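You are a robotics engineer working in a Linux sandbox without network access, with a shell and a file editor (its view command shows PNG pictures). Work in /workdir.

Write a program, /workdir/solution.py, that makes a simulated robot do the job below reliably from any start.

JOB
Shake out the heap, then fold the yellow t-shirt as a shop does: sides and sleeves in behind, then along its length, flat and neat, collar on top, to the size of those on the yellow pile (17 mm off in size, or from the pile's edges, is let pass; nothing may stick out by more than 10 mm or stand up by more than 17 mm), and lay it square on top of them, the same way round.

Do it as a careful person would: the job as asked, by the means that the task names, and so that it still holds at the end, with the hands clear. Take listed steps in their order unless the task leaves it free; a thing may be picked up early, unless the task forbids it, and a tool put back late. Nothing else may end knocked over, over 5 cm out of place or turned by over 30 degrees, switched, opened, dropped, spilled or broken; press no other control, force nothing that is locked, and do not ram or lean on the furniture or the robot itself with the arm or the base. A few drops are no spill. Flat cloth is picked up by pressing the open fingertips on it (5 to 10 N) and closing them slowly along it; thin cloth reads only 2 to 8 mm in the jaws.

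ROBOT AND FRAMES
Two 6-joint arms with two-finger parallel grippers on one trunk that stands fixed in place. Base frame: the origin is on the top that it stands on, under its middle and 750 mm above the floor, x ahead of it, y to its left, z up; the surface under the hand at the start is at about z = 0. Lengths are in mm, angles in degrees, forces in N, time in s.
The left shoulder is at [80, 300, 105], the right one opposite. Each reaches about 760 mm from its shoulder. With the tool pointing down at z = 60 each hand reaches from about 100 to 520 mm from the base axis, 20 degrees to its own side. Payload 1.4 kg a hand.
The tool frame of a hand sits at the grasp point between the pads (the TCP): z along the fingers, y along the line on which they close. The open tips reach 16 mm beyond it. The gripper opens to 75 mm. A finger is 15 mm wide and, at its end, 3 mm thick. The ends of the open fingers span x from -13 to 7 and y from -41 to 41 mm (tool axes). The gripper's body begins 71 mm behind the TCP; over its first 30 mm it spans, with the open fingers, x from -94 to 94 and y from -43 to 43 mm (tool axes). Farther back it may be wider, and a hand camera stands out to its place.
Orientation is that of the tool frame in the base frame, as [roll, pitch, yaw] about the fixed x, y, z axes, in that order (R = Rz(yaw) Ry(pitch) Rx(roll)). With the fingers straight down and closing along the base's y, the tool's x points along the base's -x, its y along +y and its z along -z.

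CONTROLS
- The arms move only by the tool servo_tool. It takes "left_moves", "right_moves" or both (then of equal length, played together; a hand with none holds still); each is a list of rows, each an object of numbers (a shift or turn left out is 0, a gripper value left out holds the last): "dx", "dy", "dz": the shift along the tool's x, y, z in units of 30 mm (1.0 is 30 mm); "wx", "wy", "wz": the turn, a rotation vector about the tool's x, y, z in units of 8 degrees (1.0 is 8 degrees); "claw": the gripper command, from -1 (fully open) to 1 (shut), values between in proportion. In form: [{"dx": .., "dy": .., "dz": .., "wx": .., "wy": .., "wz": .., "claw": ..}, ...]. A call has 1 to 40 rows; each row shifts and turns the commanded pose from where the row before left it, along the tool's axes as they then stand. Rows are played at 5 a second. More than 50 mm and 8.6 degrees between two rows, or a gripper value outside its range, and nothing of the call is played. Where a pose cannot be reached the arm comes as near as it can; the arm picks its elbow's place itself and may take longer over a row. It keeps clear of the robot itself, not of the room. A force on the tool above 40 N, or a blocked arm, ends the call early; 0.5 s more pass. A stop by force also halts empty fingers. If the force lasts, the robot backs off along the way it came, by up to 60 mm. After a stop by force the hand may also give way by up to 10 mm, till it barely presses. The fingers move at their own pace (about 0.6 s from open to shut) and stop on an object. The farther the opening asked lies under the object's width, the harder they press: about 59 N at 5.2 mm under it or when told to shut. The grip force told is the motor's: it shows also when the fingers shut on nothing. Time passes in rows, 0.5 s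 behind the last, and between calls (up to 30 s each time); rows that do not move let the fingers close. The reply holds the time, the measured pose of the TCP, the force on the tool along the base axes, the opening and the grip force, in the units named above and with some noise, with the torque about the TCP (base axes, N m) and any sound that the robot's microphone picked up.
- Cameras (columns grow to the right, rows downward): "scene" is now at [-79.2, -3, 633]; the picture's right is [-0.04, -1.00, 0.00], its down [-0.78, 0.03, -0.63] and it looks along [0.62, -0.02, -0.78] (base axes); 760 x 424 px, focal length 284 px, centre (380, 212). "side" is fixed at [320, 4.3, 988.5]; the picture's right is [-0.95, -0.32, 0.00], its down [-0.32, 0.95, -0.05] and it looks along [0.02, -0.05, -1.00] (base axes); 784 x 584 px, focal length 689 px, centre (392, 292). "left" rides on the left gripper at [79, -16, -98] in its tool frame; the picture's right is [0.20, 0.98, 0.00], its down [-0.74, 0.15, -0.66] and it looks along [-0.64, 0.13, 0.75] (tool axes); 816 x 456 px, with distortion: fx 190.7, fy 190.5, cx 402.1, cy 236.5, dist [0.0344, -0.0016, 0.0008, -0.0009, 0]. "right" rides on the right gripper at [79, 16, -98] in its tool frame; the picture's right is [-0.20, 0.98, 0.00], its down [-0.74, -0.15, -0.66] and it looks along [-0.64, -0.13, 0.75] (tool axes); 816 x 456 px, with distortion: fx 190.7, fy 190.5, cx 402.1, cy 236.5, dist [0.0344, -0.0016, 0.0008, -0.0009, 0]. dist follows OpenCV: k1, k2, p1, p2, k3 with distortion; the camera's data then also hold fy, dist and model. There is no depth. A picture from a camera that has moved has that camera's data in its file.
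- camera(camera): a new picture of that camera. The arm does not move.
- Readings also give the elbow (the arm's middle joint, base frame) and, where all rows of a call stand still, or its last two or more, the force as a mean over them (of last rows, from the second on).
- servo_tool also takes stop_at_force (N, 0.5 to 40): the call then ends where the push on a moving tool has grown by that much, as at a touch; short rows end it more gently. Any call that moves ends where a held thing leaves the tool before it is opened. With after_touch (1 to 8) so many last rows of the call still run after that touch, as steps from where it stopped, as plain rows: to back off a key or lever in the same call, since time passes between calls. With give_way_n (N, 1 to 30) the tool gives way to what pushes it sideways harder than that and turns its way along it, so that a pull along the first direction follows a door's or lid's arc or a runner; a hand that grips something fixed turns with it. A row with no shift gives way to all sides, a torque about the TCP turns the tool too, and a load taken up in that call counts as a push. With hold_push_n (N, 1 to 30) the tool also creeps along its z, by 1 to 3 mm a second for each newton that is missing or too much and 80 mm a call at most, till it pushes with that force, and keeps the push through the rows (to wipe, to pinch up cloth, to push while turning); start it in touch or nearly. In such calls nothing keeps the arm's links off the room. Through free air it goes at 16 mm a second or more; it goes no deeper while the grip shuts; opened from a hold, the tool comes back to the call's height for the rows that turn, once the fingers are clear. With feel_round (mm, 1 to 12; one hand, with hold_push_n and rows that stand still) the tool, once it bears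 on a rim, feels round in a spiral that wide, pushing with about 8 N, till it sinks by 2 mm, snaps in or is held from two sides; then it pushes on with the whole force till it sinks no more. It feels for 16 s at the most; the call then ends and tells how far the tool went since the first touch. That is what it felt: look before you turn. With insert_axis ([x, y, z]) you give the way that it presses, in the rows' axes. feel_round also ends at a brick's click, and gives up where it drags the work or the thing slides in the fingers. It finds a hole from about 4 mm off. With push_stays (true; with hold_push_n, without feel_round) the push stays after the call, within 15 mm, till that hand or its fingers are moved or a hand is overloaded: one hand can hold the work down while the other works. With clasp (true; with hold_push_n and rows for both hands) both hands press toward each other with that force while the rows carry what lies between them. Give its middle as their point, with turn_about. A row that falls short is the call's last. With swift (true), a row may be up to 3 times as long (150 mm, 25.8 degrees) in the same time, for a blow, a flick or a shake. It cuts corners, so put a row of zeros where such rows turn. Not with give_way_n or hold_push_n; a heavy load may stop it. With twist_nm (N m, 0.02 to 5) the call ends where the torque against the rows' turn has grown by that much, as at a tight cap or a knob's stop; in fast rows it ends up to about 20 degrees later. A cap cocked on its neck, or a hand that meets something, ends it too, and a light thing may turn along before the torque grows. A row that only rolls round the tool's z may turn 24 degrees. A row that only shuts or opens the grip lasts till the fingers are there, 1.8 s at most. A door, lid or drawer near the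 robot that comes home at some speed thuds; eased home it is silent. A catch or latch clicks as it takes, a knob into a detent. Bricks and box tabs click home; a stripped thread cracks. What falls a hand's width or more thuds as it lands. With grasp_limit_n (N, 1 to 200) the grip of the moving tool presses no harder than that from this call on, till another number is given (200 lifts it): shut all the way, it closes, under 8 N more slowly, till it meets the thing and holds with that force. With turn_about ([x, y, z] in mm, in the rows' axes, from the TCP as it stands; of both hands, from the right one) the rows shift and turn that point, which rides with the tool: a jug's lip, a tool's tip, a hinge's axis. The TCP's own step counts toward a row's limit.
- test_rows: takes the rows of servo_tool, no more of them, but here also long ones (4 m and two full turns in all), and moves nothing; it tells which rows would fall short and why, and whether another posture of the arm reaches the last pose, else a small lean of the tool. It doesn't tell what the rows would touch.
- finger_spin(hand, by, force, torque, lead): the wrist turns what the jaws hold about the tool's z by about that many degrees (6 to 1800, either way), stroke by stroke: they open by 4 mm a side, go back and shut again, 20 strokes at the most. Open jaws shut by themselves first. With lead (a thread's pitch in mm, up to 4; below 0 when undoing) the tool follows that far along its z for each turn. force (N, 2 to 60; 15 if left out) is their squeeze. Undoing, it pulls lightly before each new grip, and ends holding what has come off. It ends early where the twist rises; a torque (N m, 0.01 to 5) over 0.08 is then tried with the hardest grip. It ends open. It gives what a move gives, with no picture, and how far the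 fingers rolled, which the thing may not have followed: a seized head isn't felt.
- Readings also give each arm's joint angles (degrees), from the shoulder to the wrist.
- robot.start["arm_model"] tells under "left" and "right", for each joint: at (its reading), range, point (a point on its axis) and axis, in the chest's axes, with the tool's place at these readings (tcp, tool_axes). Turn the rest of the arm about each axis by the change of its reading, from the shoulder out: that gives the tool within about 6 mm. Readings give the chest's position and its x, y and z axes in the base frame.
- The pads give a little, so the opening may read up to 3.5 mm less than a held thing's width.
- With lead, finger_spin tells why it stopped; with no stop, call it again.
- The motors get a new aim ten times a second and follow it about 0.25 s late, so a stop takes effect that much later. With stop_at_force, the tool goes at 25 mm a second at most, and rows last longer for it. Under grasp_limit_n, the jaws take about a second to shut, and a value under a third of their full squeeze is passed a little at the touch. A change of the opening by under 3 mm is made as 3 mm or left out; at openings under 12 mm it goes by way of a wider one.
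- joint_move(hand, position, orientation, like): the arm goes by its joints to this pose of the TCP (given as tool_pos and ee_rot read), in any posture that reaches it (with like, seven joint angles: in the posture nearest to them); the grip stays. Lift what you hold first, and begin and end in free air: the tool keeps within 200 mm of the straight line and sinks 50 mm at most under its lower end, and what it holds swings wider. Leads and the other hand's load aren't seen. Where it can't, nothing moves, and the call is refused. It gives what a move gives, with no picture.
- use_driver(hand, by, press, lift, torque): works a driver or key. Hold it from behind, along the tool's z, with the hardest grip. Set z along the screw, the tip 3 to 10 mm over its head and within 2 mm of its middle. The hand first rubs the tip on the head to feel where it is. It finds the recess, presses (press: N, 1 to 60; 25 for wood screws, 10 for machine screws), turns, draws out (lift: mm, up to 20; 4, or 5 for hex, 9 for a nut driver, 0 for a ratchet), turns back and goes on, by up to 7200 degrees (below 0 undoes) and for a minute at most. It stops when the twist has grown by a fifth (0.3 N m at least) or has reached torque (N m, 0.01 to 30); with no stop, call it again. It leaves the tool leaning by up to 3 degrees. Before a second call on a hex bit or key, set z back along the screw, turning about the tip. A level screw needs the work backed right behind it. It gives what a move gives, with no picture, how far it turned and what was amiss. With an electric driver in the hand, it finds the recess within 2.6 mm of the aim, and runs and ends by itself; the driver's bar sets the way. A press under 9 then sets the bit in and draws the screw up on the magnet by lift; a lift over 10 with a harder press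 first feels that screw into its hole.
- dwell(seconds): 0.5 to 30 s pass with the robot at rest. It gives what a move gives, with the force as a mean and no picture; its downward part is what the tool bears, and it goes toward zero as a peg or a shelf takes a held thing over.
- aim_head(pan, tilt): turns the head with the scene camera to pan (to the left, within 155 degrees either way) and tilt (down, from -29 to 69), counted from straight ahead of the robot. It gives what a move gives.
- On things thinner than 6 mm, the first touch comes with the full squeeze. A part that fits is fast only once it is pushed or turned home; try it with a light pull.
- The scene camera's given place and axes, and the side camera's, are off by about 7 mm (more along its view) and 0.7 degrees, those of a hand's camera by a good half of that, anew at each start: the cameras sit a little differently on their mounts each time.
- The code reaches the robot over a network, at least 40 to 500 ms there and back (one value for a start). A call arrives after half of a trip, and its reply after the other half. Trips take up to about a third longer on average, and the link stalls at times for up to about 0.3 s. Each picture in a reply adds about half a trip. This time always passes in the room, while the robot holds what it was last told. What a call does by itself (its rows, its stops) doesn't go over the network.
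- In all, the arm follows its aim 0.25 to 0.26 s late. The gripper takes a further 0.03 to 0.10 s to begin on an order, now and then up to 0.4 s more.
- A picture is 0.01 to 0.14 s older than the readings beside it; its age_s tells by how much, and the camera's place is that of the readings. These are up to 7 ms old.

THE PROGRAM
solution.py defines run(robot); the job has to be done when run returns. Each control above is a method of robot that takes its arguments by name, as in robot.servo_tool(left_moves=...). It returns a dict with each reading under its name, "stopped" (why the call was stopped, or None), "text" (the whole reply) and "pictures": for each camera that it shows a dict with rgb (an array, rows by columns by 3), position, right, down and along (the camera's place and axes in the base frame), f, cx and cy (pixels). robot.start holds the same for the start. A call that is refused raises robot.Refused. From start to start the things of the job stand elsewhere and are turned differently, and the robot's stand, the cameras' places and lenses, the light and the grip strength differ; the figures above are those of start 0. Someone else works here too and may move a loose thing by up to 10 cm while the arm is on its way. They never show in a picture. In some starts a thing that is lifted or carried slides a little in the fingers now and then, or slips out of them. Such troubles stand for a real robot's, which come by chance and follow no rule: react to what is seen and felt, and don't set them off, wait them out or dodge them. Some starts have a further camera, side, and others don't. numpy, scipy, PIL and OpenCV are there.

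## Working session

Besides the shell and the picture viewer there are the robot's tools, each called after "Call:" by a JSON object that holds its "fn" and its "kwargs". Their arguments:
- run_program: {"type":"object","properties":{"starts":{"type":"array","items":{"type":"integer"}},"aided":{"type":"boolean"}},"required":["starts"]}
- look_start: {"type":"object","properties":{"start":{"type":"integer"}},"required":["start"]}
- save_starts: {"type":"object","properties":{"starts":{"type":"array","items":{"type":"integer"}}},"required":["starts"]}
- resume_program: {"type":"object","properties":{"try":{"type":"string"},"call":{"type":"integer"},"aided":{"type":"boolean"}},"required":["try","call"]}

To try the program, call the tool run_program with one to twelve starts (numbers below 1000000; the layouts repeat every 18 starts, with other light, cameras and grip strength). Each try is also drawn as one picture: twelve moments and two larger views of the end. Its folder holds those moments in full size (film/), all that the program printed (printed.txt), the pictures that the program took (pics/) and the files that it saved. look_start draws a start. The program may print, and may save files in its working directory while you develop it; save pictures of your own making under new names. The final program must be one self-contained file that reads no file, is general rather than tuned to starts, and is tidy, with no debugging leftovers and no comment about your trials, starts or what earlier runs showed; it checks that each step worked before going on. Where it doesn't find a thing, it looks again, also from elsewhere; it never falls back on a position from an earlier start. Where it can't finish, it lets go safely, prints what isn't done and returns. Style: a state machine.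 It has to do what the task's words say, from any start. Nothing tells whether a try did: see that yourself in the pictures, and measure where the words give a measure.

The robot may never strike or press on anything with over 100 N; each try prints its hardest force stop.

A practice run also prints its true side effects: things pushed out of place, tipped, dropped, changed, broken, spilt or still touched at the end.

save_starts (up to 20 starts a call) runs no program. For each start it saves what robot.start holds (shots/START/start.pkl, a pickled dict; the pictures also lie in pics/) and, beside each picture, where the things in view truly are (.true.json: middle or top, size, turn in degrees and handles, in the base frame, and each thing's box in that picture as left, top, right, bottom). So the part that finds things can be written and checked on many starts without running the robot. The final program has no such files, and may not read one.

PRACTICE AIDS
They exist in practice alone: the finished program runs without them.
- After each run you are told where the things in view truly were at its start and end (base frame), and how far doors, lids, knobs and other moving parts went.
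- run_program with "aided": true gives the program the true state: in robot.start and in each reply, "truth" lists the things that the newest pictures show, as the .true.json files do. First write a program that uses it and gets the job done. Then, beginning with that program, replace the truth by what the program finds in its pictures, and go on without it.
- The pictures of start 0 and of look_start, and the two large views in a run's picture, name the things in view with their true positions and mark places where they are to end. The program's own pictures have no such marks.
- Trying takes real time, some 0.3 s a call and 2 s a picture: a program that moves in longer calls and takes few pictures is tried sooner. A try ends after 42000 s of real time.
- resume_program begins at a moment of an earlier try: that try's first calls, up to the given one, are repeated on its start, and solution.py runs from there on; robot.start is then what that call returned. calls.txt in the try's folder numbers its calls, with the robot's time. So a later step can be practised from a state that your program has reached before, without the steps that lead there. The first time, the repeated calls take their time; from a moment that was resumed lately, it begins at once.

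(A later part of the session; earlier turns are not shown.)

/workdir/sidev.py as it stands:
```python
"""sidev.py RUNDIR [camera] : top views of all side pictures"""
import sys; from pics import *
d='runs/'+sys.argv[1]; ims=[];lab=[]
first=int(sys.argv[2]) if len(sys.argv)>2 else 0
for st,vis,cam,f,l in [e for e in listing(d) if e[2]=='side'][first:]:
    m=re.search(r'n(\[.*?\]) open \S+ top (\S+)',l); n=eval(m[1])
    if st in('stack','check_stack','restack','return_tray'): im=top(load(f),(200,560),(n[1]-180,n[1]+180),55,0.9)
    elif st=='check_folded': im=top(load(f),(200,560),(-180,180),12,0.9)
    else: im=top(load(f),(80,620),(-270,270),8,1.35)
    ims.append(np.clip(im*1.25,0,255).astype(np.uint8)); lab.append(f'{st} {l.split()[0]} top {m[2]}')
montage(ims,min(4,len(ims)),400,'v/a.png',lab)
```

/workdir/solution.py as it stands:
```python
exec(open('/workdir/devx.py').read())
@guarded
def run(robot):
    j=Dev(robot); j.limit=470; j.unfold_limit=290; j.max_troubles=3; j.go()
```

View /workdir/v/b.png

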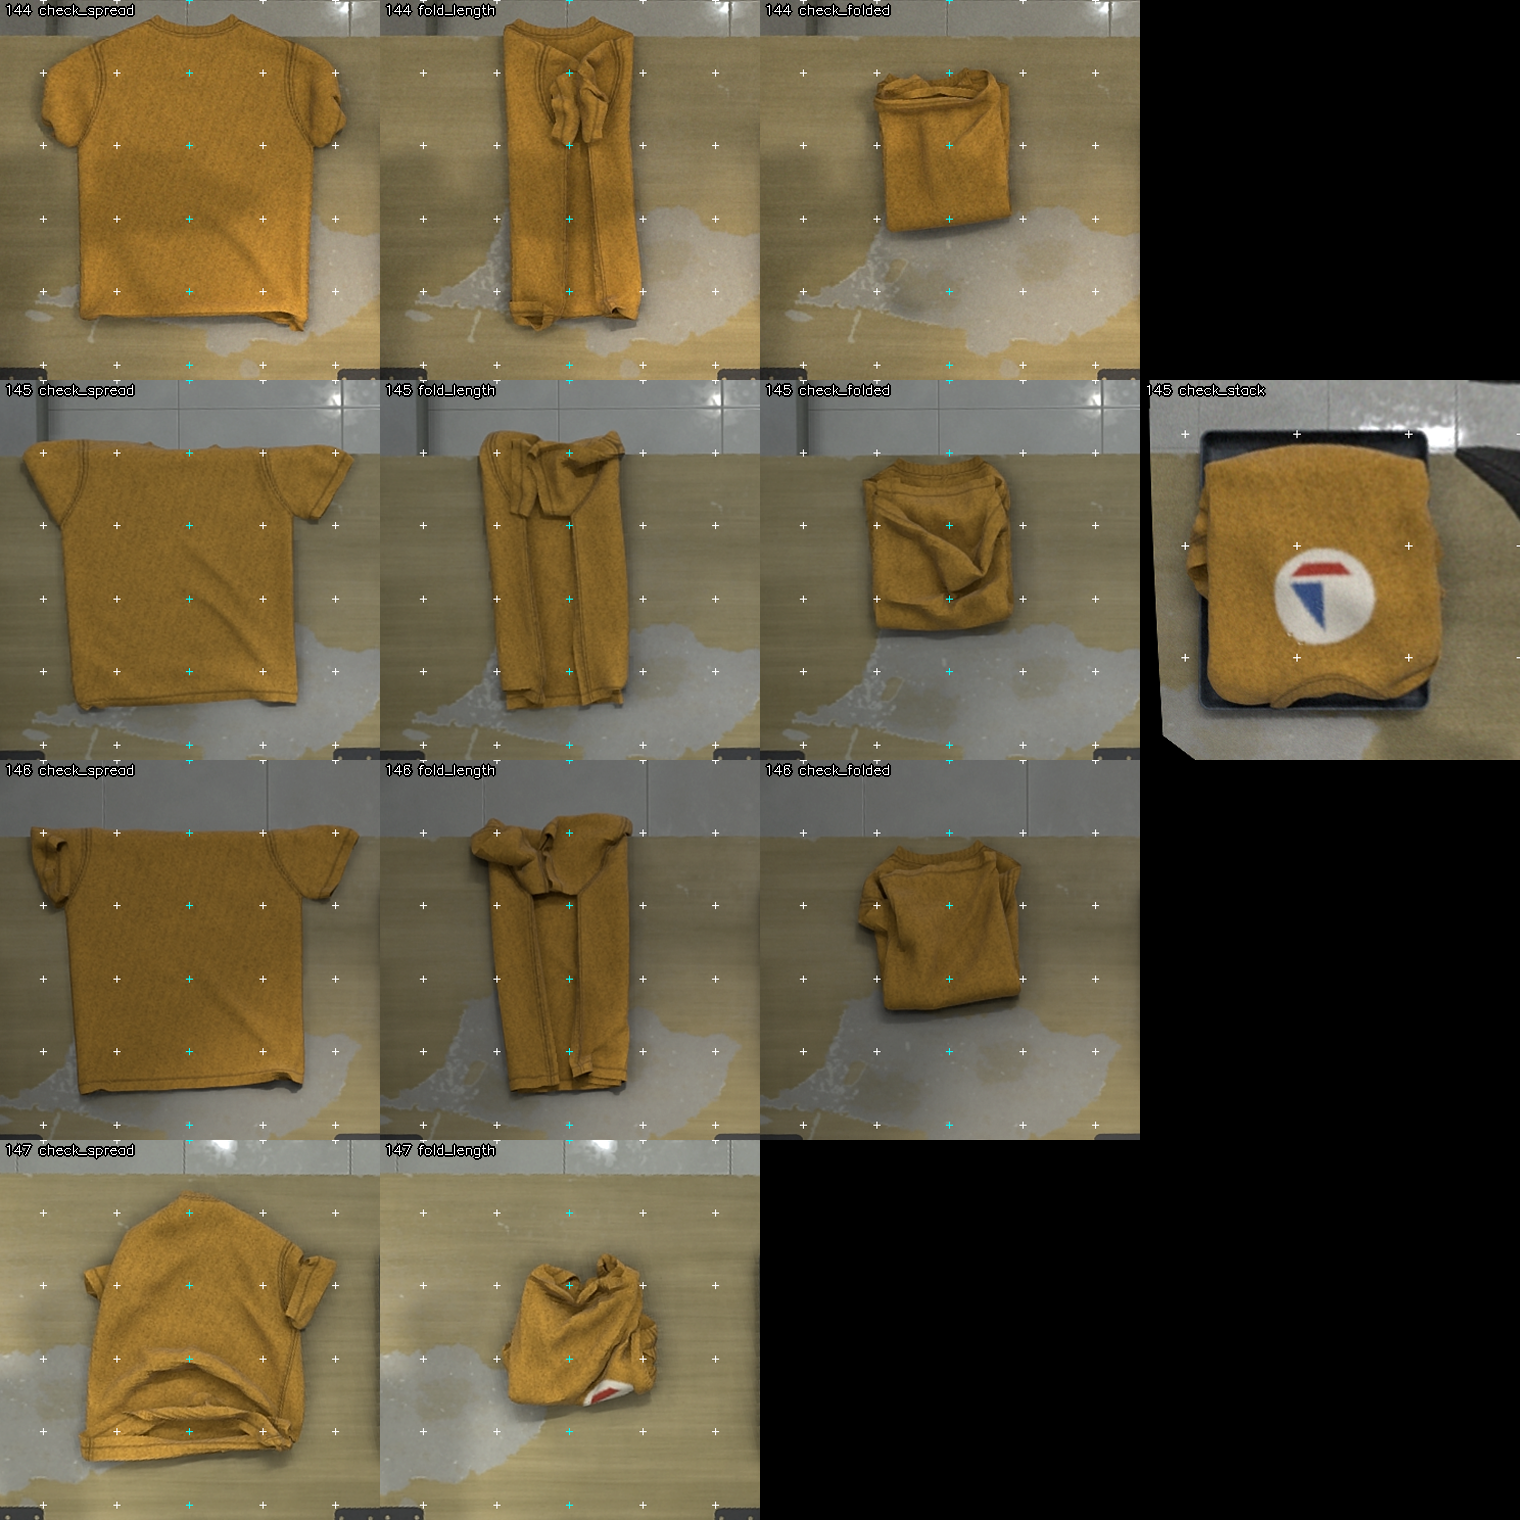

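View /workdir/v/c.png

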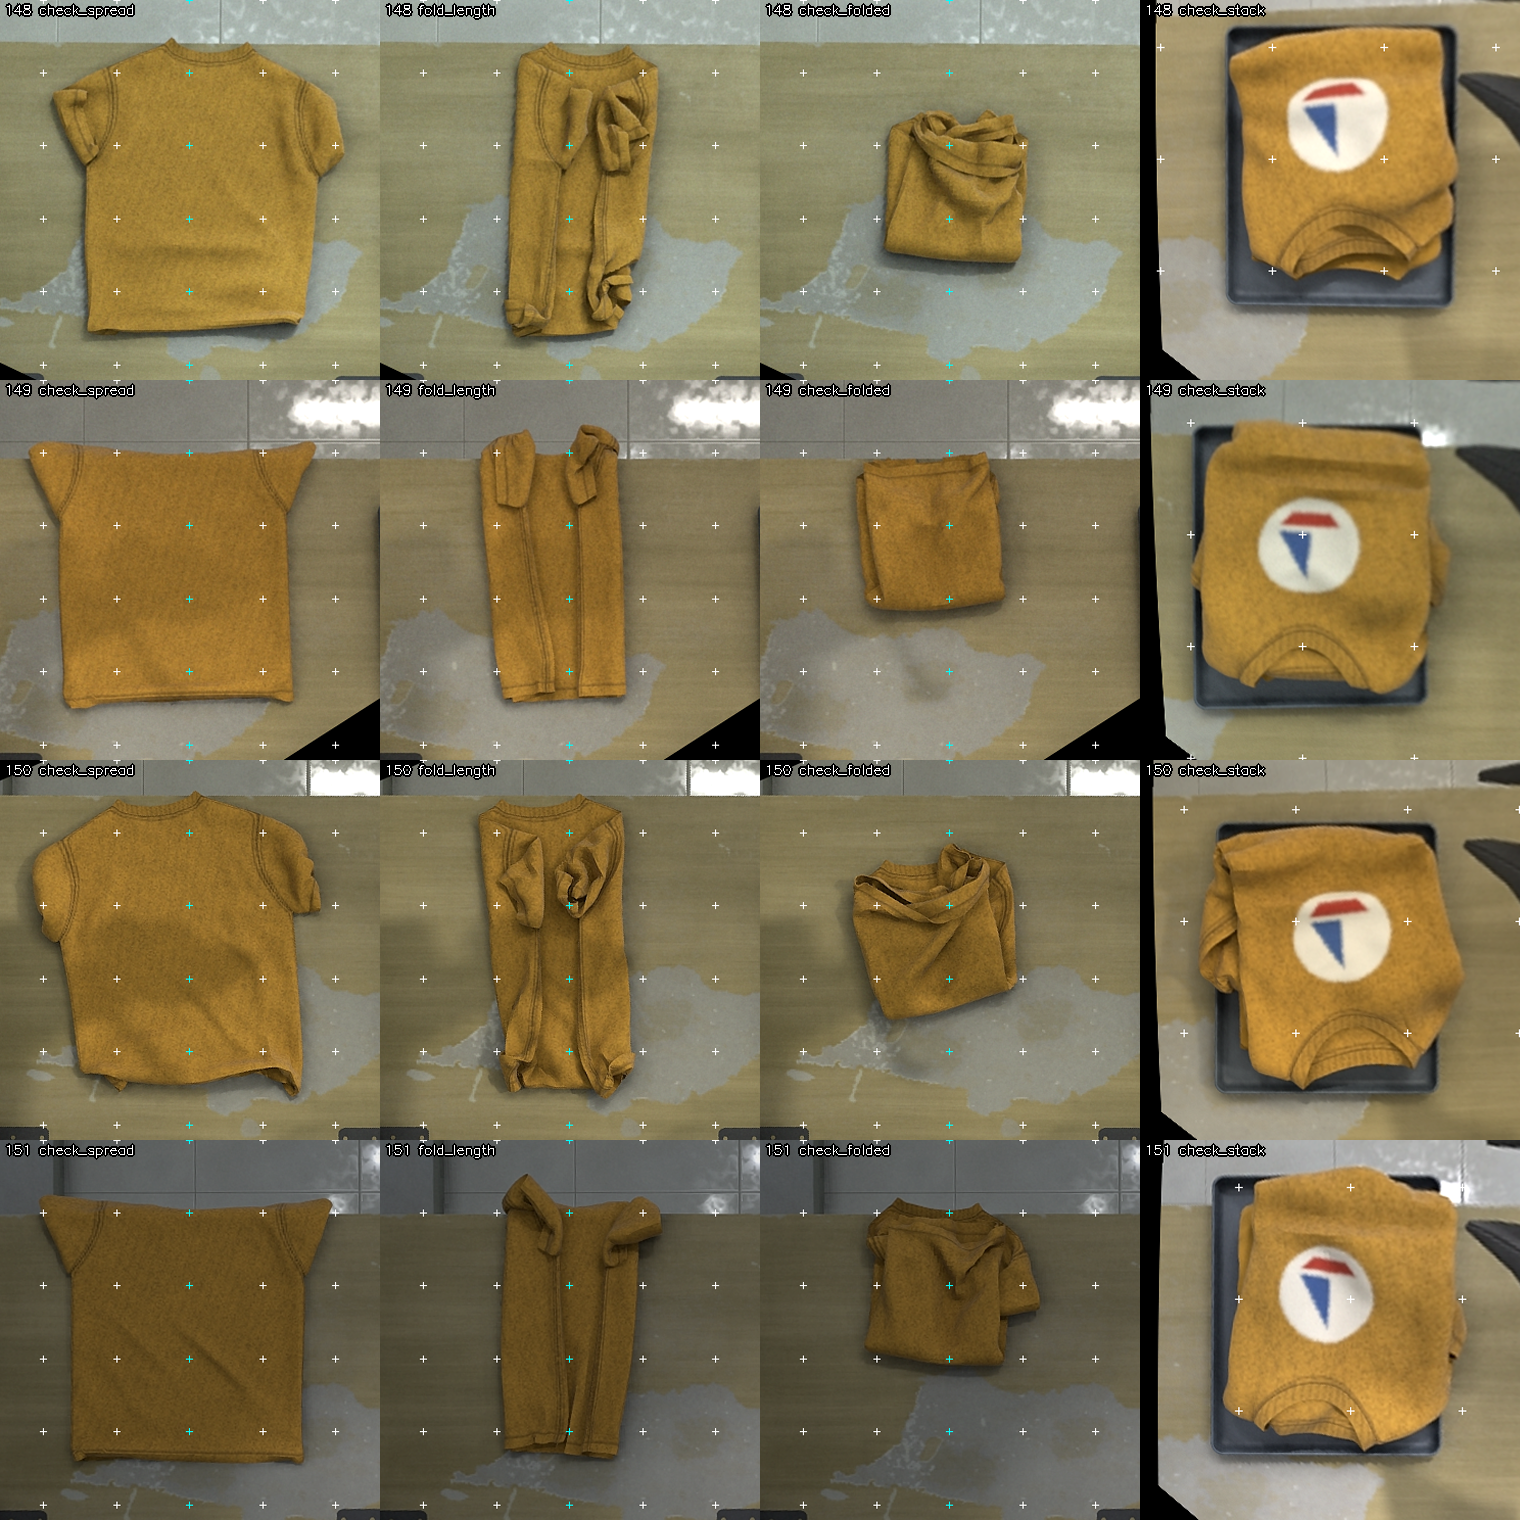

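View /workdir/v/a.png

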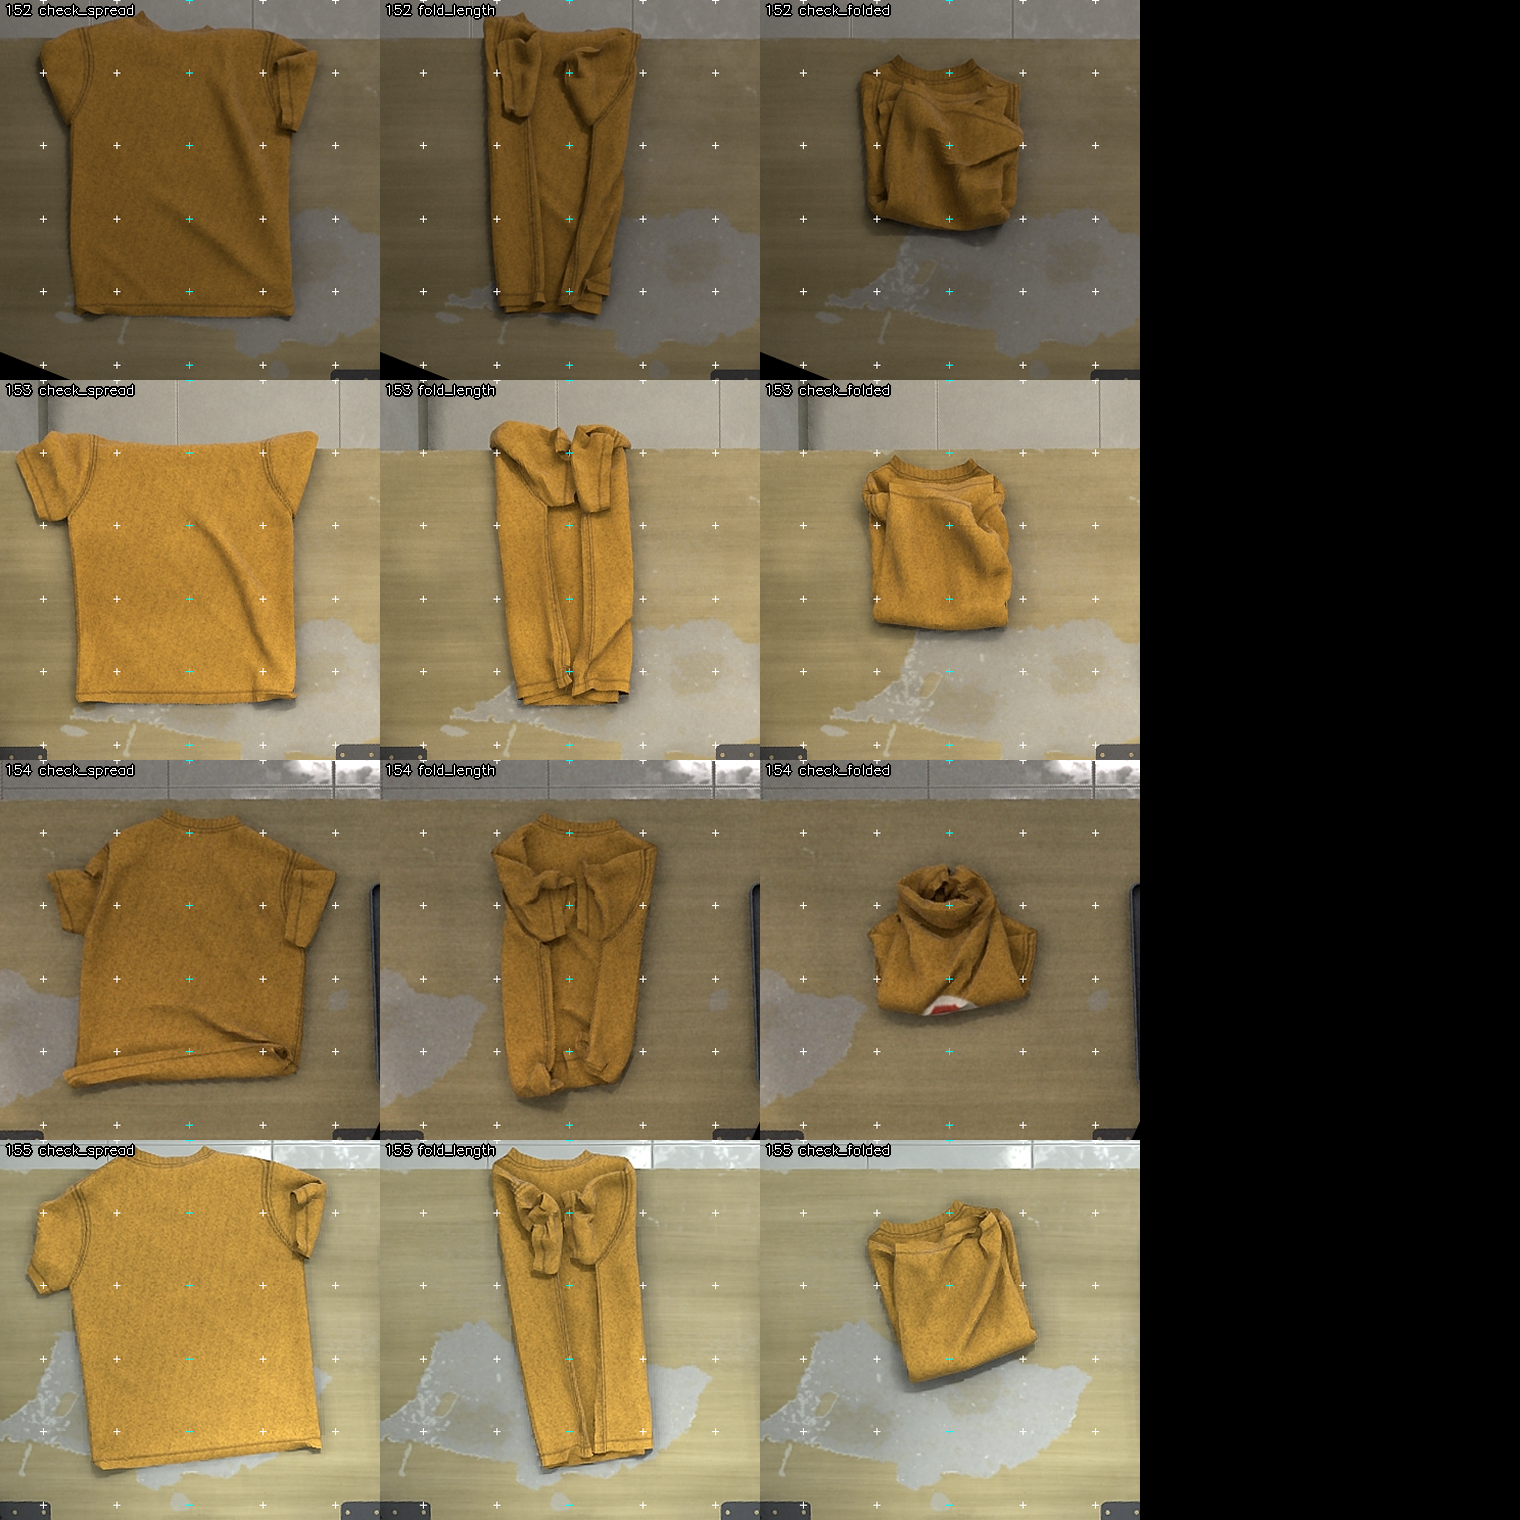

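```bash
cd /workdir && ls runs | cut -d_ -f1 | sort | uniq -c | awk '{printf "%s(%s) ",$2,$1}'; echo; for r in $(ls runs | cut -d_ -f1 | sort -u); do d=$(ls -d runs/${r}_* | head -1); echo "$r $(basename $d | cut -d_ -f2): $(grep -o 'def [a-z_0-9]*' $d/solution.py | cut -c5- | grep -v '^run$' | head -8 | tr '\n' ' ') | $(grep -o '^= [a-z_]* t=' $d/log.txt 2>/dev/null | cut -d' ' -f2 | uniq | tail -5 | tr '\n' ' ')"; done | cut -c1-200; ls *.py; ls /tmp/src_bak* -d
```

```text
003(1) 004(3) 005(12) 006(3) 007(4) 008(1) 009(1) 010(1) 011(1) 012(1) 013(1) 014(1) 015(1) 016(1) 017(1) 018(1) 019(1) 020(1) 021(1) 023(12) 024(9) 025(12) 026(1) 027(1) 028(1) 029(1) 030(1) 031(1) 032(1) 033(1) 034(1) 035(1) 036(1) 037(1) 038(1) 039(1) 040(1) 041(1) 042(1) 043(12) 044(12) 045(1) 046(12) 047(1) 048(1) 049(1) 050(1) 051(1) 052(1) 053(1) 054(1) 055(12) 
003 start0:  | 
004 start0:  | 
005 start1: shake layout pick  | 
006 start10: test tray  | 
007 start0:  | 
008 start26: both  | 
009 start26: both  | 
010 start26: both  | 
011 start26: both  | 
012 start26: both  | 
013 start26: both  | 
014 start26: both  | 
015 start26:  | 
016 start26:  | 
017 start26:  | 
018 start26:  | 
019 start26:   | 
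020 start26:   | 
021 start26:  | 
023 start0: truth  | 
024 start0: truth  | 
025 start72:  | stretch hang stretch hang stretch 
026 start26:  | 
027 start26: both  | 
028 start26: both  | 
029 start26: both  | 
030 start26:  | fold_hem_corner fold_sleeve fold_length check_folded fetch_tray 
031 start26:  | check_spread fold_side fold_length check_folded fetch_tray 
032 start26:  | fold_length check_folded fetch_tray stack 
033 start26:  | check_folded fetch_tray stack check_stack return_tray 
034 start26:  | check_folded fetch_tray stack check_stack return_tray 
035 start26: low_view pat  | 
036 start26:  | check_folded fetch_tray stack check_stack return_tray 
037 start26:  | check_folded fetch_tray stack check_stack return_tray 
038 start26:  | check_folded fetch_tray stack check_stack return_tray 
039 start26:  | fold_length check_folded fetch_tray stack 
040 start26:  | check_folded fetch_tray stack check_stack return_tray 
041 start26:  | check_folded fetch_tray stack check_stack return_tray 
042 start26:  | check_folded fetch_tray stack check_stack return_tray 
043 start100:  | stretch trade park_tray grab_heap hang 
044 start108:  | trade stretch choose_regrip trade hang 
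045 start110:  | stretch choose_regrip trade stretch choose_regrip 
046 start126:  | check_folded fetch_tray stack check_stack return_tray 
047 start126:  | 
048 start127:  | 
049 start139:  | check_folded fetch_tray stack check_stack return_tray 
050 start139:  | stack check_stack 
051 start139:  | sight_pile stack check_stack 
052 start139:  | fetch_tray sight_pile stack check_stack return_tray 
053 start139:  | fold_length check_folded fetch_tray sight_pile stack 
054 start139:  | stack check_stack return_tray 
055 start144:  | fold_length check_folded fetch_tray sight_pile stack 
chk.py
cls.py
compl.py
dev.py
devx.py
dry.py
dry2.py
dryx.py
ends.py
fake.py
fitballs.py
hangs.py
hs.py
kin.py
kintest.py
last.py
lastpics.py
montage.py
ov.py
pics.py
probe.py
pt.py
sheet.py
show.py
sidev.py
solution.py
stages.py
stereo.py
sumlog.py
t1.py
t2.py
t3.py
t4.py
t5.py
t6.py
t7.py
t8.py
tops.py
vis.py
/tmp/src_bak_030
/tmp/src_bak_036
/tmp/src_bak_040
/tmp/src_bak_041
/tmp/src_bak_043
/tmp/src_bak_046
/tmp/src_bak_050
/tmp/src_bak_052
```

```bash
cd /workdir && for r in 008 009 010 011 012 013 014 015 016 017 018 019 020 021 026 027 028 029; do d=$(ls -d runs/${r}_* | head -1); echo "=== $r"; grep -v '^exec\|^import\|^def run\|^@guarded' $d/solution.py | cut -c1-170 | head -16; done | head -230
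```

```text
=== 008
    v=slot(4); r,a=begin(robot); log('variant',v,time.time())
    r.camera(camera='scene'); c=corners(r)
    a.move([Leg({'left':Goal(gap=45)}),Leg({'left':Goal(a.pos['left']+[0,10,80])}),Leg({'left':G(a,'left',[380,-40,150],None,20)})]+pinch(a,{'left':(c[3,:2]+[-5,5],-60)})
    r.camera(camera='side')
    half=[140,148][v%2]
    a.move([Leg({'left':Goal(at(a.pos['left'],90))}),Leg({'left':G(a,'left',[400,50,250],None,50),'right':G(a,'right',[330,-190,250],None,50)}),
            Leg({'left':G(a,'left',[400,half,510],None,85),'right':G(a,'right',[400,-half,510],None,85)})])
    r.aim_head(pan=0,tilt=45); r.camera(camera='scene')
    shake(a,HANDS); r.camera(camera='scene')
    def both(x,z,lean,**k): return Leg({h:G(a,h,[x,SIDE[h]*half,z],None,lean) for h in HANDS},**k)
    if v%2==0:
        a.move([both(470,440,75),both(300,200,40),both(150,50,10)])
    else:
        a.move([both(470,380,75),both(400,200,40),both(300,70,20),both(130,45,10)])
    r.aim_head(pan=0,tilt=58); r.camera(camera='scene'); r.camera(camera='side')
    a.move([Leg({h:Goal(gap=40) for h in HANDS}),Leg({h:Goal(a.pos[h]+[10,0,90]) for h in HANDS}),Leg({h:G(a,h,[330,SIDE[h]*350,200],None,30) for h in HANDS})])
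=== 009
    v=slot(4); r,a=begin(robot); log('variant',v,time.time())
    r.camera(camera='scene'); c=corners(r)
    a.move([Leg({'left':Goal(gap=45)}),Leg({'left':Goal(a.pos['left']+[0,10,80])}),Leg({'left':G(a,'left',[380,-40,150],None,20)})]+pinch(a,{'left':(c[3,:2]+[-5,5],-60)})
    r.camera(camera='side')
    half=[140,148][v%2]
    a.move([Leg({'left':Goal(at(a.pos['left'],90))}),Leg({'left':G(a,'left',[400,50,250],None,50),'right':G(a,'right',[330,-190,250],None,50)}),
            Leg({'left':G(a,'left',[400,half,510],None,85),'right':G(a,'right',[400,-half,510],None,85)})])
    r.aim_head(pan=0,tilt=45); r.camera(camera='scene')
    shake(a,HANDS); r.camera(camera='scene')
    def both(x,z,lean,**k): return Leg({h:G(a,h,[x,SIDE[h]*half,z],None,lean) for h in HANDS},**k)
    if v%2==0:
        a.move([both(470,440,75),both(300,200,40),both(150,50,10)])
    else:
        a.move([both(470,380,75),both(400,200,40),both(300,70,20),both(130,45,10)])
    r.aim_head(pan=0,tilt=58); r.camera(camera='scene'); r.camera(camera='side')
    a.move([Leg({h:Goal(gap=40) for h in HANDS}),Leg({h:Goal(a.pos[h]+[10,0,90]) for h in HANDS}),Leg({h:G(a,h,[330,SIDE[h]*350,200],None,30) for h in HANDS})])
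=== 010
    r,a=begin(robot)
    a.move([Leg({h:Goal(at(a.pos[h],30)) for h in HANDS}),Leg({h:Goal(gap=45) for h in HANDS}),Leg({h:Goal(at(a.pos[h],110)) for h in HANDS}),Leg({h:G(a,h,[330,SIDE[h]*35
    r.camera(camera='side'); r.camera(camera='scene')
    a.move([Leg({'left':G(a,'left',[300,230,120],-25),'right':G(a,'right',[400,-20,120],60,15)})]+pinch(a,{'left':((297,212),-25),'right':((430,30),65)},gap=40))
    r.camera(camera='side')
    half=112
    def both(x,z,lean,hd=60,**k): return Leg({h:G(a,h,[x,SIDE[h]*half,z],-SIDE[h]*hd,lean) for h in HANDS},**k)
    a.move([Leg({h:Goal(at(a.pos[h],70)) for h in HANDS}),both(330,250,45,45),both(330,460,85,45)])
    r.aim_head(pan=0,tilt=45); r.camera(camera='scene')
    shake(a,HANDS); r.camera(camera='scene')
    a.move([both(200,450,75,60),both(110,400,60,75),both(120,330,45,75)])
    r.camera(camera='side')
    a.move([both(330,130,30,60),both(420,50,20,50),both(440,30,20,50)])
    r.aim_head(pan=0,tilt=58)
    a.move([Leg({h:Goal(gap=40) for h in HANDS}),Leg({h:Goal(a.pos[h]+[0,0,90]) for h in HANDS}),Leg({h:G(a,h,[330,SIDE[h]*370,220],None,30) for h in HANDS})])
    r.camera(camera='scene'); r.camera(camera='side')
=== 011
    r,a=begin(robot)
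    half=112
    def both(x,z,lean,hd=45,**k): return Leg({h:G(a,h,[x,SIDE[h]*half,z],-SIDE[h]*hd,lean) for h in HANDS},**k)
    a.move([both(470,440,75,30),both(480,370,65,30),both(170,60,10,50),both(130,30,5,55)])
    r.aim_head(pan=0,tilt=58)
    a.move([Leg({h:Goal(gap=40) for h in HANDS}),Leg({h:Goal(a.pos[h]+[0,0,90]) for h in HANDS}),Leg({h:G(a,h,[330,SIDE[h]*350,220],None,30) for h in HANDS})])
    r.camera(camera='scene'); r.camera(camera='side')
=== 012
    r,a=begin(robot); a.walls=[(np.array([0,1.]),425)]
    r.camera(camera='scene'); c=corners(r)
    a.move([Leg({'right':Goal(gap=45)}),Leg({'right':Goal(a.pos['right']+[0,-10,50])}),Leg({'right':G(a,'right',[390,-130,120],20,10)})]+pinch(a,{'right':((415,-108),5)},
    half=185
    def both(x,z,lean,hd=None,**k): return Leg({h:G(a,h,[x,SIDE[h]*half,z],None,lean) for h in HANDS},**k)
    a.move([Leg({'right':Goal(at(a.pos['right'],70))}),both(380,230,40),both(400,400,70)])
    half=taut(a)+4
    r.aim_head(pan=0,tilt=45); r.camera(camera='scene')
    shake(a,HANDS); r.camera(camera='scene')
    a.move([both(500,370,60),both(500,290,50),both(240,45,0),both(200,30,0)])
    r.aim_head(pan=0,tilt=58)
    a.move([Leg({h:Goal(gap=40) for h in HANDS}),Leg({h:Goal(a.pos[h]+[0,0,90]) for h in HANDS}),away(a)])
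    r.camera(camera='scene'); r.camera(camera='side')
=== 013
    r,a=begin(robot); a.walls=[(np.array([0,1.]),425)]
    a.move([Leg({'left':G(a,'left',[400,170,120],-45),'right':G(a,'right',[420,-130,120],45)})]+pinch(a,{'left':((404,160),-45),'right':((430,-125),45)},gap=40))
    half=138
    def both(x,z,lean,hd=None,**k): return Leg({h:G(a,h,[x,SIDE[h]*half,z],None,lean) for h in HANDS},**k)
    a.move([Leg({h:Goal(at(a.pos[h],70)) for h in HANDS}),both(380,250,40),both(400,490,80)])
    half=taut(a)+3
    r.aim_head(pan=0,tilt=45); r.camera(camera='scene')
    shake(a,HANDS); r.camera(camera='scene')
    a.move([both(500,460,70),both(500,400,60),both(150,45,0),both(90,30,0)])
    r.aim_head(pan=0,tilt=58);r.camera(camera='scene'); r.camera(camera='side')
    a.move([Leg({h:Goal(gap=40) for h in HANDS}),Leg({h:Goal(a.pos[h]+[0,0,70]) for h in HANDS}),away(a)])
    r.camera(camera='scene'); r.camera(camera='side')
=== 014
    r,a=begin(robot); a.walls=[(np.array([0,1.]),425)]
    def both(x,z,lean,half=162,**k): return Leg({h:G(a,h,[x,SIDE[h]*half,z],None,lean) for h in HANDS},**k)
    a.move([both(500,460,70),both(500,400,60),both(190,60,0,155),Leg({h:Goal(np.array([135,SIDE[h]*145,30]),attitude(-SIDE[h]*52)) for h in HANDS})])
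    r.aim_head(pan=0,tilt=58);r.camera(camera='scene'); r.camera(camera='side')
    a.move([Leg({h:Goal(gap=40) for h in HANDS}),Leg({h:Goal(a.pos[h]+[0,0,70]) for h in HANDS}),away(a)])
    r.camera(camera='scene'); r.camera(camera='side')
=== 015
    r,a=begin(robot); a.walls=[(np.array([0,1.]),425)]
    for near,far,s,H,T,y0 in (('left','right',1,(140,140),(410,197),3),('right','left',-1,(138,-134),(412,-193),3)):
        a.move([Leg({near:G(a,near,[200,s*170,130],-s*45),far:G(a,far,[380,0,160],None,20)}),Leg({near:G(a,near,at(H,100),-s*50),far:G(a,far,at(T,100),s*60)})]+pinch(a,{n
        a.move(arc(a,{near:(np.array([H[0],y0+s*52]),attitude(-s*50)),far:(np.array([T[0],y0-s*18]),attitude(s*60,15))},0.7))
        r.camera(camera='side')
        a.move(let_go(a,HANDS)+[away(a)])
        r.camera(camera='side')
    r.camera(camera='scene')
=== 016
    r,a=begin(robot); a.walls=[(np.array([0,1.]),425)]; log(os.cpu_count(),{k:v for k,v in os.environ.items() if 'THREAD' in k})
    y0=3
    for h,s,H,T in (('left',1,(145,149),(410,205)),('right',-1,(145,-142),(410,-198))):
        a.move([Leg({h:G(a,h,[220,s*170,130],0)}),Leg({h:Goal(at(H,75),attitude(0),30)})])
        if s>0: r.camera(camera=h)
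        a.move(pinch(a,{h:(H,0)},gap=30)[1:]+arc(a,{h:(np.array([H[0],y0+s*45]),None)},1.0,zend=28))
        if s>0: r.camera(camera=h)
        a.move(let_go(a,[h],24,60)+[Leg({h:Goal(at(T,75),attitude(0),30)})])
        r.camera(camera=h if s>0 else 'side')
        a.move(pinch(a,{h:(T,0)},gap=30)[1:]+arc(a,{h:(np.array([T[0],y0+s*18]),None)},0.9,zend=30))
        if s>0: r.camera(camera=h)
        a.move(let_go(a,[h],24,60)+[away(a)])
        r.camera(camera='side')
=== 017
    r,a=begin(robot); a.walls=[(np.array([0,1.]),425)]
    for h,s,H,T,e1,e2 in (('left',1,(145,149),(392,200),48,-12),('right',-1,(145,-142),(385,-200),-48,20)):
        a.move([Leg({h:G(a,h,[220,s*170,130],0)}),Leg({h:Goal(at(H,75),attitude(0),30)})])
        a.move(pinch(a,{h:(H,0)},gap=30)[1:]+arc(a,{h:(np.array([H[0],e1]),None)},1.0,zend=28))
        a.move(let_go(a,[h],24,60)+[Leg({h:Goal(at(T,75),attitude(0),30)})])
        r.camera(camera=h)
        a.move(pinch(a,{h:(T,0)},gap=30)[1:]+arc(a,{h:(np.array([T[0],e2]),None)},0.9,zend=32))
        a.move(let_go(a,[h],24,60)+[away(a)])
    r.camera(camera='side')
    P={'left':(117,87),'right':(115,-82)}; A={h:attitude(SIDE[h]*30,-8) for h in HANDS}
    L=lambda z,g=None,**k: Leg({h:Goal(at(P[h],z),A[h],g) for h in HANDS},**k)
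    a.move([Leg({h:Goal(np.array([220,SIDE[h]*130,120]),attitude(SIDE[h]*30)) for h in HANDS}),L(60,32),L(26,pace=25),L(1,pace=13),L(1,0.0,rows=2)])
    M=lambda x,z,lean: Leg({h:Goal(np.array([x,P[h][1],z]),attitude(SIDE[h]*30,lean,-SIDE[h]*60)) for h in HANDS},pace=35)
    a.move([M(125,45,10),M(290,185,30),M(330,185,30),M(465,60,22),M(480,38,20)])
    r.camera(camera='left')
    a.move(let_go(a,HANDS,24,60)+[away(a)])
=== 018
    r,a=begin(robot); a.walls=[(np.array([0,1.]),425)]
    h='right'; P=(352,5)
    a.move([Leg({h:Goal(np.array([340,-100,130.]),attitude(80,10))}),Leg({h:Goal(at(P,80),attitude(90),55)}),Leg({h:Goal(at(P,35))},pace=25),Leg({h:Goal(at(P,2))},pace=13
    M=lambda x,y,z,lean,**k: Leg({h:Goal(np.array([x,y,z*1.]),attitude(90,lean,60))},**k)
    a.move([M(355,5,50,0,pace=25),M(420,5,170,25,pace=35),M(400,0,290,45,pace=35),M(230,-80,290,40)])
    r.camera(camera='scene'); r.camera(camera='left')
    a.move([M(200,-80,245,35,pace=30),M(260,-80,200,30,pace=30),M(420,-80,60,10,pace=30),M(440,-80,35,0,pace=15)])
    r.camera(camera=h)
    a.move(let_go(a,[h],36,70)+[away(a)])
    r.camera(camera='side'); r.camera(camera='scene'); r.camera(camera='right')
=== 019
    r,a=begin(robot); a.walls=[(np.array([0,1.]),425)]; v=slot(2)
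    def M(x,z,half,hd,lean,gap=None,**k): return Leg({h:Goal(np.array([x,4+SIDE[h]*half,z*1.]),attitude(-SIDE[h]*hd,lean),gap) for h in HANDS},**k)
    if v==0:
        a.move([M(340,130,110,80,28),M(348,80,82,90,28,48),M(348,35,82,90,28,pace=25),M(348,2,82,90,28,pace=13),M(348,2,82,90,28,0,rows=2)])
        a.move([M(350,50,80,90,28,pace=25),M(420,170,80,85,40,pace=35),M(400,290,80,85,50,pace=35),M(240,290,80,85,50)])
        r.camera(camera='scene')
        a.move([M(220,245,80,85,45,pace=30),M(270,200,80,85,40,pace=30),M(420,60,80,90,30,pace=30),M(440,35,80,90,28,pace=15)])
    else:
        a.move([M(470,130,110,0,10),M(488,85,92,0,10,44),M(488,35,92,0,10,pace=25),M(488,2,92,0,10,pace=13),M(488,2,92,0,10,0,rows=2)])
        a.move([M(485,50,90,0,15,pace=25),M(420,170,90,10,35,pace=35),M(420,270,90,15,45,pace=35)])
        r.camera(camera='scene')
        a.move([M(440,210,90,10,40,pace=30),M(400,170,90,10,35,pace=30),M(270,60,90,0,10,pace=30),M(250,35,90,0,5,pace=15)])
    r.camera(camera='left')
    a.move(let_go(a,HANDS,30,70)+[away(a)])
    r.camera(camera='side'); r.camera(camera='scene')
=== 020
    r,a=begin(robot); a.walls=[(np.array([0,1.]),425)]; v=slot(2)
    def M(x,z,half,hd,lean,gap=None,**k): return Leg({h:Goal(np.array([x,4+SIDE[h]*half,z*1.]),attitude(-SIDE[h]*hd,lean),gap) for h in HANDS},**k)
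    if v==0:
        a.move([M(340,130,110,80,28),M(348,80,82,90,28,48),M(348,35,82,90,28,pace=25),M(348,2,82,90,28,pace=13),M(348,2,82,90,28,0,rows=2)])
        a.move([M(350,50,80,90,28,pace=25),M(420,170,80,85,40,pace=35),M(400,290,80,85,50,pace=35),M(240,290,80,85,50)])
        r.camera(camera='scene')
        a.move([M(220,245,80,85,45,pace=30),M(270,200,80,85,40,pace=30),M(420,60,80,90,30,pace=30),M(440,35,80,90,28,pace=15)])
    else:
        a.move([M(470,130,110,0,10),M(488,85,92,0,10,44),M(488,35,92,0,10,pace=25),M(488,2,92,0,10,pace=13),M(488,2,92,0,10,0,rows=2)])
        a.move([M(485,50,90,0,15,pace=25),M(420,170,90,10,35,pace=35),M(420,270,90,15,45,pace=35)])
        r.camera(camera='scene')
        a.move([M(440,210,90,10,40,pace=30),M(400,170,90,10,35,pace=30),M(270,60,90,0,10,pace=30),M(250,35,90,0,5,pace=15)])
    r.camera(camera='left')
    a.move(let_go(a,HANDS,30,70)+[away(a)])
    r.camera(camera='side'); r.camera(camera='scene')
=== 021
    r,a=begin(robot); a.walls=[(np.array([0,1.]),425)]; h='left'
    survey(r,a,h,(360,0),130)
    legs=[]
    for y in (70,0,-60):
        A=attitude(0,12,-40)
        legs+=[Leg({h:Goal(np.array([452,y,75.]),attitude(0,10),40)}),Leg({h:Goal(np.array([452,y,0.]))},pace=20),Leg({h:Goal(np.array([452,y,75.]))})]
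    a.move(legs)
    survey(r,a,h,(360,0),130)
    a.move([away(a)]); r.camera(camera='side')
=== 026
    j=resumed(robot); a=j.arms; r=j.r
    sc=j.look_at_shirt(); S=Spread(sc,Frame((115,0))); F=S.frame; log('shirt',I(F.origin),F.heading,S.half,S.length)
    for u,b in ((90,10),(190,14)):
        sp={h:j.spot(h,F,(u,S.shape.edge(1,SIDE[h],u-15,u+15)[0]-SIDE[h]*(b-g/2)),0,g) for h,g in (('left',30.),('right',20.))}
        try:
            j.pinch(sp,sc)
        except Trouble as e: log('= miss',b,e)
        a.move([Leg({h:Goal(a.pos[h]+[0,-SIDE[h]*35,55]) for h in HANDS},pace=30)]); r.camera(camera='left'); r.camera(camera='right')
        a.move([Leg({h:Goal(a.pos[h]+[0,SIDE[h]*45,-34]) for h in HANDS},pace=30)]+[Leg({h:Goal(gap=20.) for h in HANDS}),Leg({h:Goal(a.pos[h]+[0,SIDE[h]*45,20]) for h in
    a.move([Leg(j.rest())]); sc=j.look_at_shirt(); r.camera(camera='side')
    sh=lying(sc,j.work,(60,580),(-290,290)); sp={}
    for h,b in (('left',16),('right',22)):
        w=unit([-1,SIDE[h]]); sp[h]=j.spot(h,j.work,sh.tip(w)-(b-13)*w,-45*SIDE[h],26.)
    sp={h:j.spot(h,j.work,sh.tip(unit([-1,SIDE[h]]))+[18,0]-np.array([0,SIDE[h]*(b-13)]),0,26.) for h,b in (('left',12),('right',16))}
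    j.pinch(sp,sc)
    j.hold_up(138,490,185); r.camera(camera='side')
=== 027
def both(u,half,z,sx,sy,hd,**k): return Leg({h:Goal(np.array([u,SIDE[h]*half,z],float),np.array([sx,SIDE[h]*sy,SIDE[h]*hd],float)) for h in HANDS},**k)
    j=resumed(robot); a=j.arms; r=j.r
    for cyc,(b,extra,shake) in enumerate(((18,3,True),(16,10,True),(16,3,False))):
        sc=j.look_at_shirt(); sh=lying(sc,j.work,(60,580),(-290,290)); sp={}
        for h in HANDS:
            s=SIDE[h]; hem=sh.edge(0,-1,-55,55)[0]; v=sh.edge(1,s,hem+15,hem+45)[0]; u=sh.edge(0,-1,*sorted([v-35*s,v-8*s]))[0]
            sp[h]=Spot((u+b-15,v-s*8),np.array([0,12*s,-90*s],float),30.)
        j.pinch(sp,sc); half=(a.tcp('left')[1]-a.tcp('right')[1])/2+extra; log('= half',half)
        a.move([both(160,half-6,80,0,10,-85),both(330,half-4,240,40,0,-90),both(420,half,490,82,0,-90)])
        if shake: j.shake(HANDS)
        j.look_at_hanging(HANDS); r.camera(camera='side')
        a.move([both(500,half,460,80,0,-90),both(500,half,410,70,0,-90),both(200,half,70,25,8,-85),both(135,half-2,22,18,14,-72,pace=25)])
        r.camera(camera='scene')
        a.move(j.release(HANDS,24,70)+[Leg(j.rest())]); r.camera(camera='side')
=== 028
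def both(u,half,z,sx,sy,hd,**k): return Leg({h:Goal(np.array([u,SIDE[h]*half,z],float),np.array([sx,SIDE[h]*sy,SIDE[h]*hd],float)) for h in HANDS},**k)
    j=resumed(robot); a=j.arms; r=j.r
    b,extra=16,3
    a.move([j.rest()])
    sc=j.look_at_shirt(); sh=lying(sc,j.work,(60,580),(-290,290)); sp={}
    for h in HANDS:
        s=SIDE[h]; hem=sh.edge(0,1,-55,55)[0]; v=sh.edge(1,s,hem-45,hem-15)[0]; u=sh.edge(0,1,*sorted([v-35*s,v-8*s]))[0]
        sp[h]=Spot((u-b+15,v-s*8),np.array([0,-14*s,-90*s],float),30.)
    j.pinch(sp,sc); half=(a.tcp('left')[1]-a.tcp('right')[1])/2+extra; log('= half',half)
    a.move([Leg(j.shifted(HANDS,[-20,0,60])),both(380,half-4,240,45,0,-90),both(420,half,490,82,0,-90)])
    j.look_at_hanging(HANDS); j.shake(HANDS)
```

```bash
cd /workdir && sed -n '/def fold_length/,/def check_stack/p' /tmp/src_bak_052/e_job.py; grep -v '^exec' runs/051_start139/solution.py; python sidev.py 051_start139; cp v/a.png v/b.png; python sidev.py 052_start139
```

```text
    def fold_length(self):
        """Takes the hem, with the sides that are turned in on it, and lays it on the shoulders."""
        spots = self.take(self.hem_ends, heights=(4.0, 10.0))
        frame = self.shirt
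        across = {hand: frame.local(spot.xy)[1] for hand, spot in spots.items()}

        def carried(u, z, forward):
            return Leg({hand: Goal(at(frame.place([u, across[hand]]) + self.offset[hand], z),
                                   facing(frame, hand, 96, forward, 27)) for hand in HANDS}, pace=35)

        near = 152 - self.work.local(frame.origin)[0]
        legs = [carried(near - 5, 60, -5), carried(near, 150, -5), carried(near, 268, 0)]
        self.offset = dict(self.far_offset)
        self.arms.move(legs + [carried(110, 200, 5), carried(190, 125, 5), carried(220, 80, -5)])
        self.check_grip(HANDS)
        self.side()
        corners = {hand: self.shoulder_corner(hand, Frame(frame.origin + self.offset[hand], frame.heading)) for hand in HANDS}
        log('=   corners', I(corners['left']), I(corners['right']), 'across', I(list(across.values())))
        for hand, (u, v) in corners.items():
            across[hand] += np.clip(v - SIDE[hand] * 19 - across[hand], -15, 15)
        end = np.clip(np.mean([u for u, v in corners.values()]) - 28, 245, 350)
        self.arms.move([carried(end - 14, 70, -3), carried(end, 48, 0)] + self.smooth_off(frame.heading) + [self.rest()])
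        self.shirt = frame.moved(end - 55, 0, 180)
        return self.check_folded

    def check_folded(self):
        bundle = Folded(self.look_at_shirt(), self.shirt, (4.0, 16.0))
        log('=   bundle', I([bundle.length, bundle.width, bundle.frame.heading]), I(bundle.frame.origin), 'pile', I(self.pile_size))
        self.shirt = bundle.frame
        return self.fetch_tray

    # Stacking

    def fetch_tray(self):
        """Slides the tray next to the folded shirt, where both hands reach the pile."""
        self.find_pile()
        edge = self.work.local(self.shirt.box(*self.pile_size / 2))[:, 1].min()
        target = self.work.moved(BESIDE[0], min(BESIDE[1], edge - 12 - TRAY_MARGIN - self.pile_size[1] / 2))
        if np.linalg.norm(self.pile.origin - target.origin) < 20 and abs(wrap(self.pile.heading - target.heading)) < 8:
            return self.sight_pile
        self.slide_tray(target)
        return self.fetch_tray

    def sight_pile(self):
        """Has each hand's camera find the bare pile, from where that hand will let go of the shirt."""
        scene, pile = self.find_pile()
        spots = {hand: Spot(pile.frame.place([25 - pile.length / 2, SIDE[hand] * (pile.width / 2 - 10)]),
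                            pitched(pile.frame, hand, HOLD_LEAN, 25), 40.0) for hand in HANDS}
        self.sight(spots, scene, PILE_TOP + 50, (24.0, PILE_TOP - 8))
        self.pile_offset, self.offset = self.offset, dict(self.far_offset)
        self.arms.move([Leg(self.shifted(HANDS, 70 * UP)), self.rest()])
        return self.stack

    def open_end(self, scene):
        """The spots at which the fingers close on the shoulders' corners and on the hem that lies on them."""
        self.shirt = Folded(scene, self.shirt, (4.0, 16.0)).frame
        frame, spots = self.shirt.moved(0, 0, 180), {}
        shape = lying(scene, frame, (-170, 170), (-150, 150), (4.0, 10.0))
        for hand in HANDS:
            v = shape.edge(1, SIDE[hand], 45, 85)[0] - 13 * SIDE[hand]
            u = shape.edge(0, 1, v - 9, v + 9)[0] - 15
            place = frame.place([u, v])
            att = self.arms.leaned_clear(hand, at(place + self.offset[hand], 26.0), pitched(frame, hand, HOLD_LEAN, -20),
                                         direction(frame.heading))
            spots[hand] = Spot(place, att, 46.0)
            log('=   open end', I([u, v]), I(att))
        return spots

    def stack(self):
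        """Lifts the shirt by its open end, sets its fold on the pile's, and lays it over, face up."""
        arms = self.arms
        self.take(self.open_end, hover=52.0, heights=(6.0, 12.0))
        self.side()
        frame, half = self.shirt.moved(0, 0, 180), self.pile_size[0] / 2
        across = {hand: frame.local(arms.tcp(hand)[:2] - self.offset[hand])[1] + TENSION * SIDE[hand] for hand in HANDS}
        log('=   across', I(list(across.values())))

        def holding(frame, offsets, u, z, pitch, pace=35):
            return Leg({hand: Goal(at(frame.place([u, across[hand]]) + offsets[hand], z),
                                   pitched(frame, hand, HOLD_LEAN, pitch)) for hand in HANDS}, pace=pace)

        arms.move([holding(frame, self.offset, *step) for step in ((85, 55, 0, 25), (45, 160, 20), (50, 285, 50))]
                  + [holding(self.pile, self.pile_offset, half - 8, 285, 58, 30)])
        self.check_grip(HANDS)
        self.peek()
        way_down = ((half - 8, 240, 52, 22), (half - 60, 190, 48), (-40, 112, 45), (32 - half, 78, 45, 18))
        arms.move([holding(self.pile, self.pile_offset, *step) for step in way_down])
        self.check_grip(HANDS)
        self.peek()
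        back = at(-direction(self.pile.heading), 0.0)
        arms.move([Leg(self.shifted(HANDS, 4 * back, 18.0), rows=2), Leg(self.shifted(HANDS, 36 * back + 6 * UP), pace=14),
                   Leg(self.shifted(HANDS, 70 * UP)), self.rest(high=True)])
        return self.check_stack

    def check_stack(self):
@guarded
def run(robot):
    j=resumed_from(robot,'046_start139'); j.limit=420; j.max_troubles=1; j.stop_at='check_stack'
    j.pile=Frame((381.8,-242.5),1.3); j.pile_size=np.array([229,189.]); j.shirt=Frame((384,5),181)
    j.pile_offset=dict(left=np.array([14,-21.]),right=np.array([12,-12.])); j.offset=dict(j.pile_offset)
    j.go('sight_pile')
```

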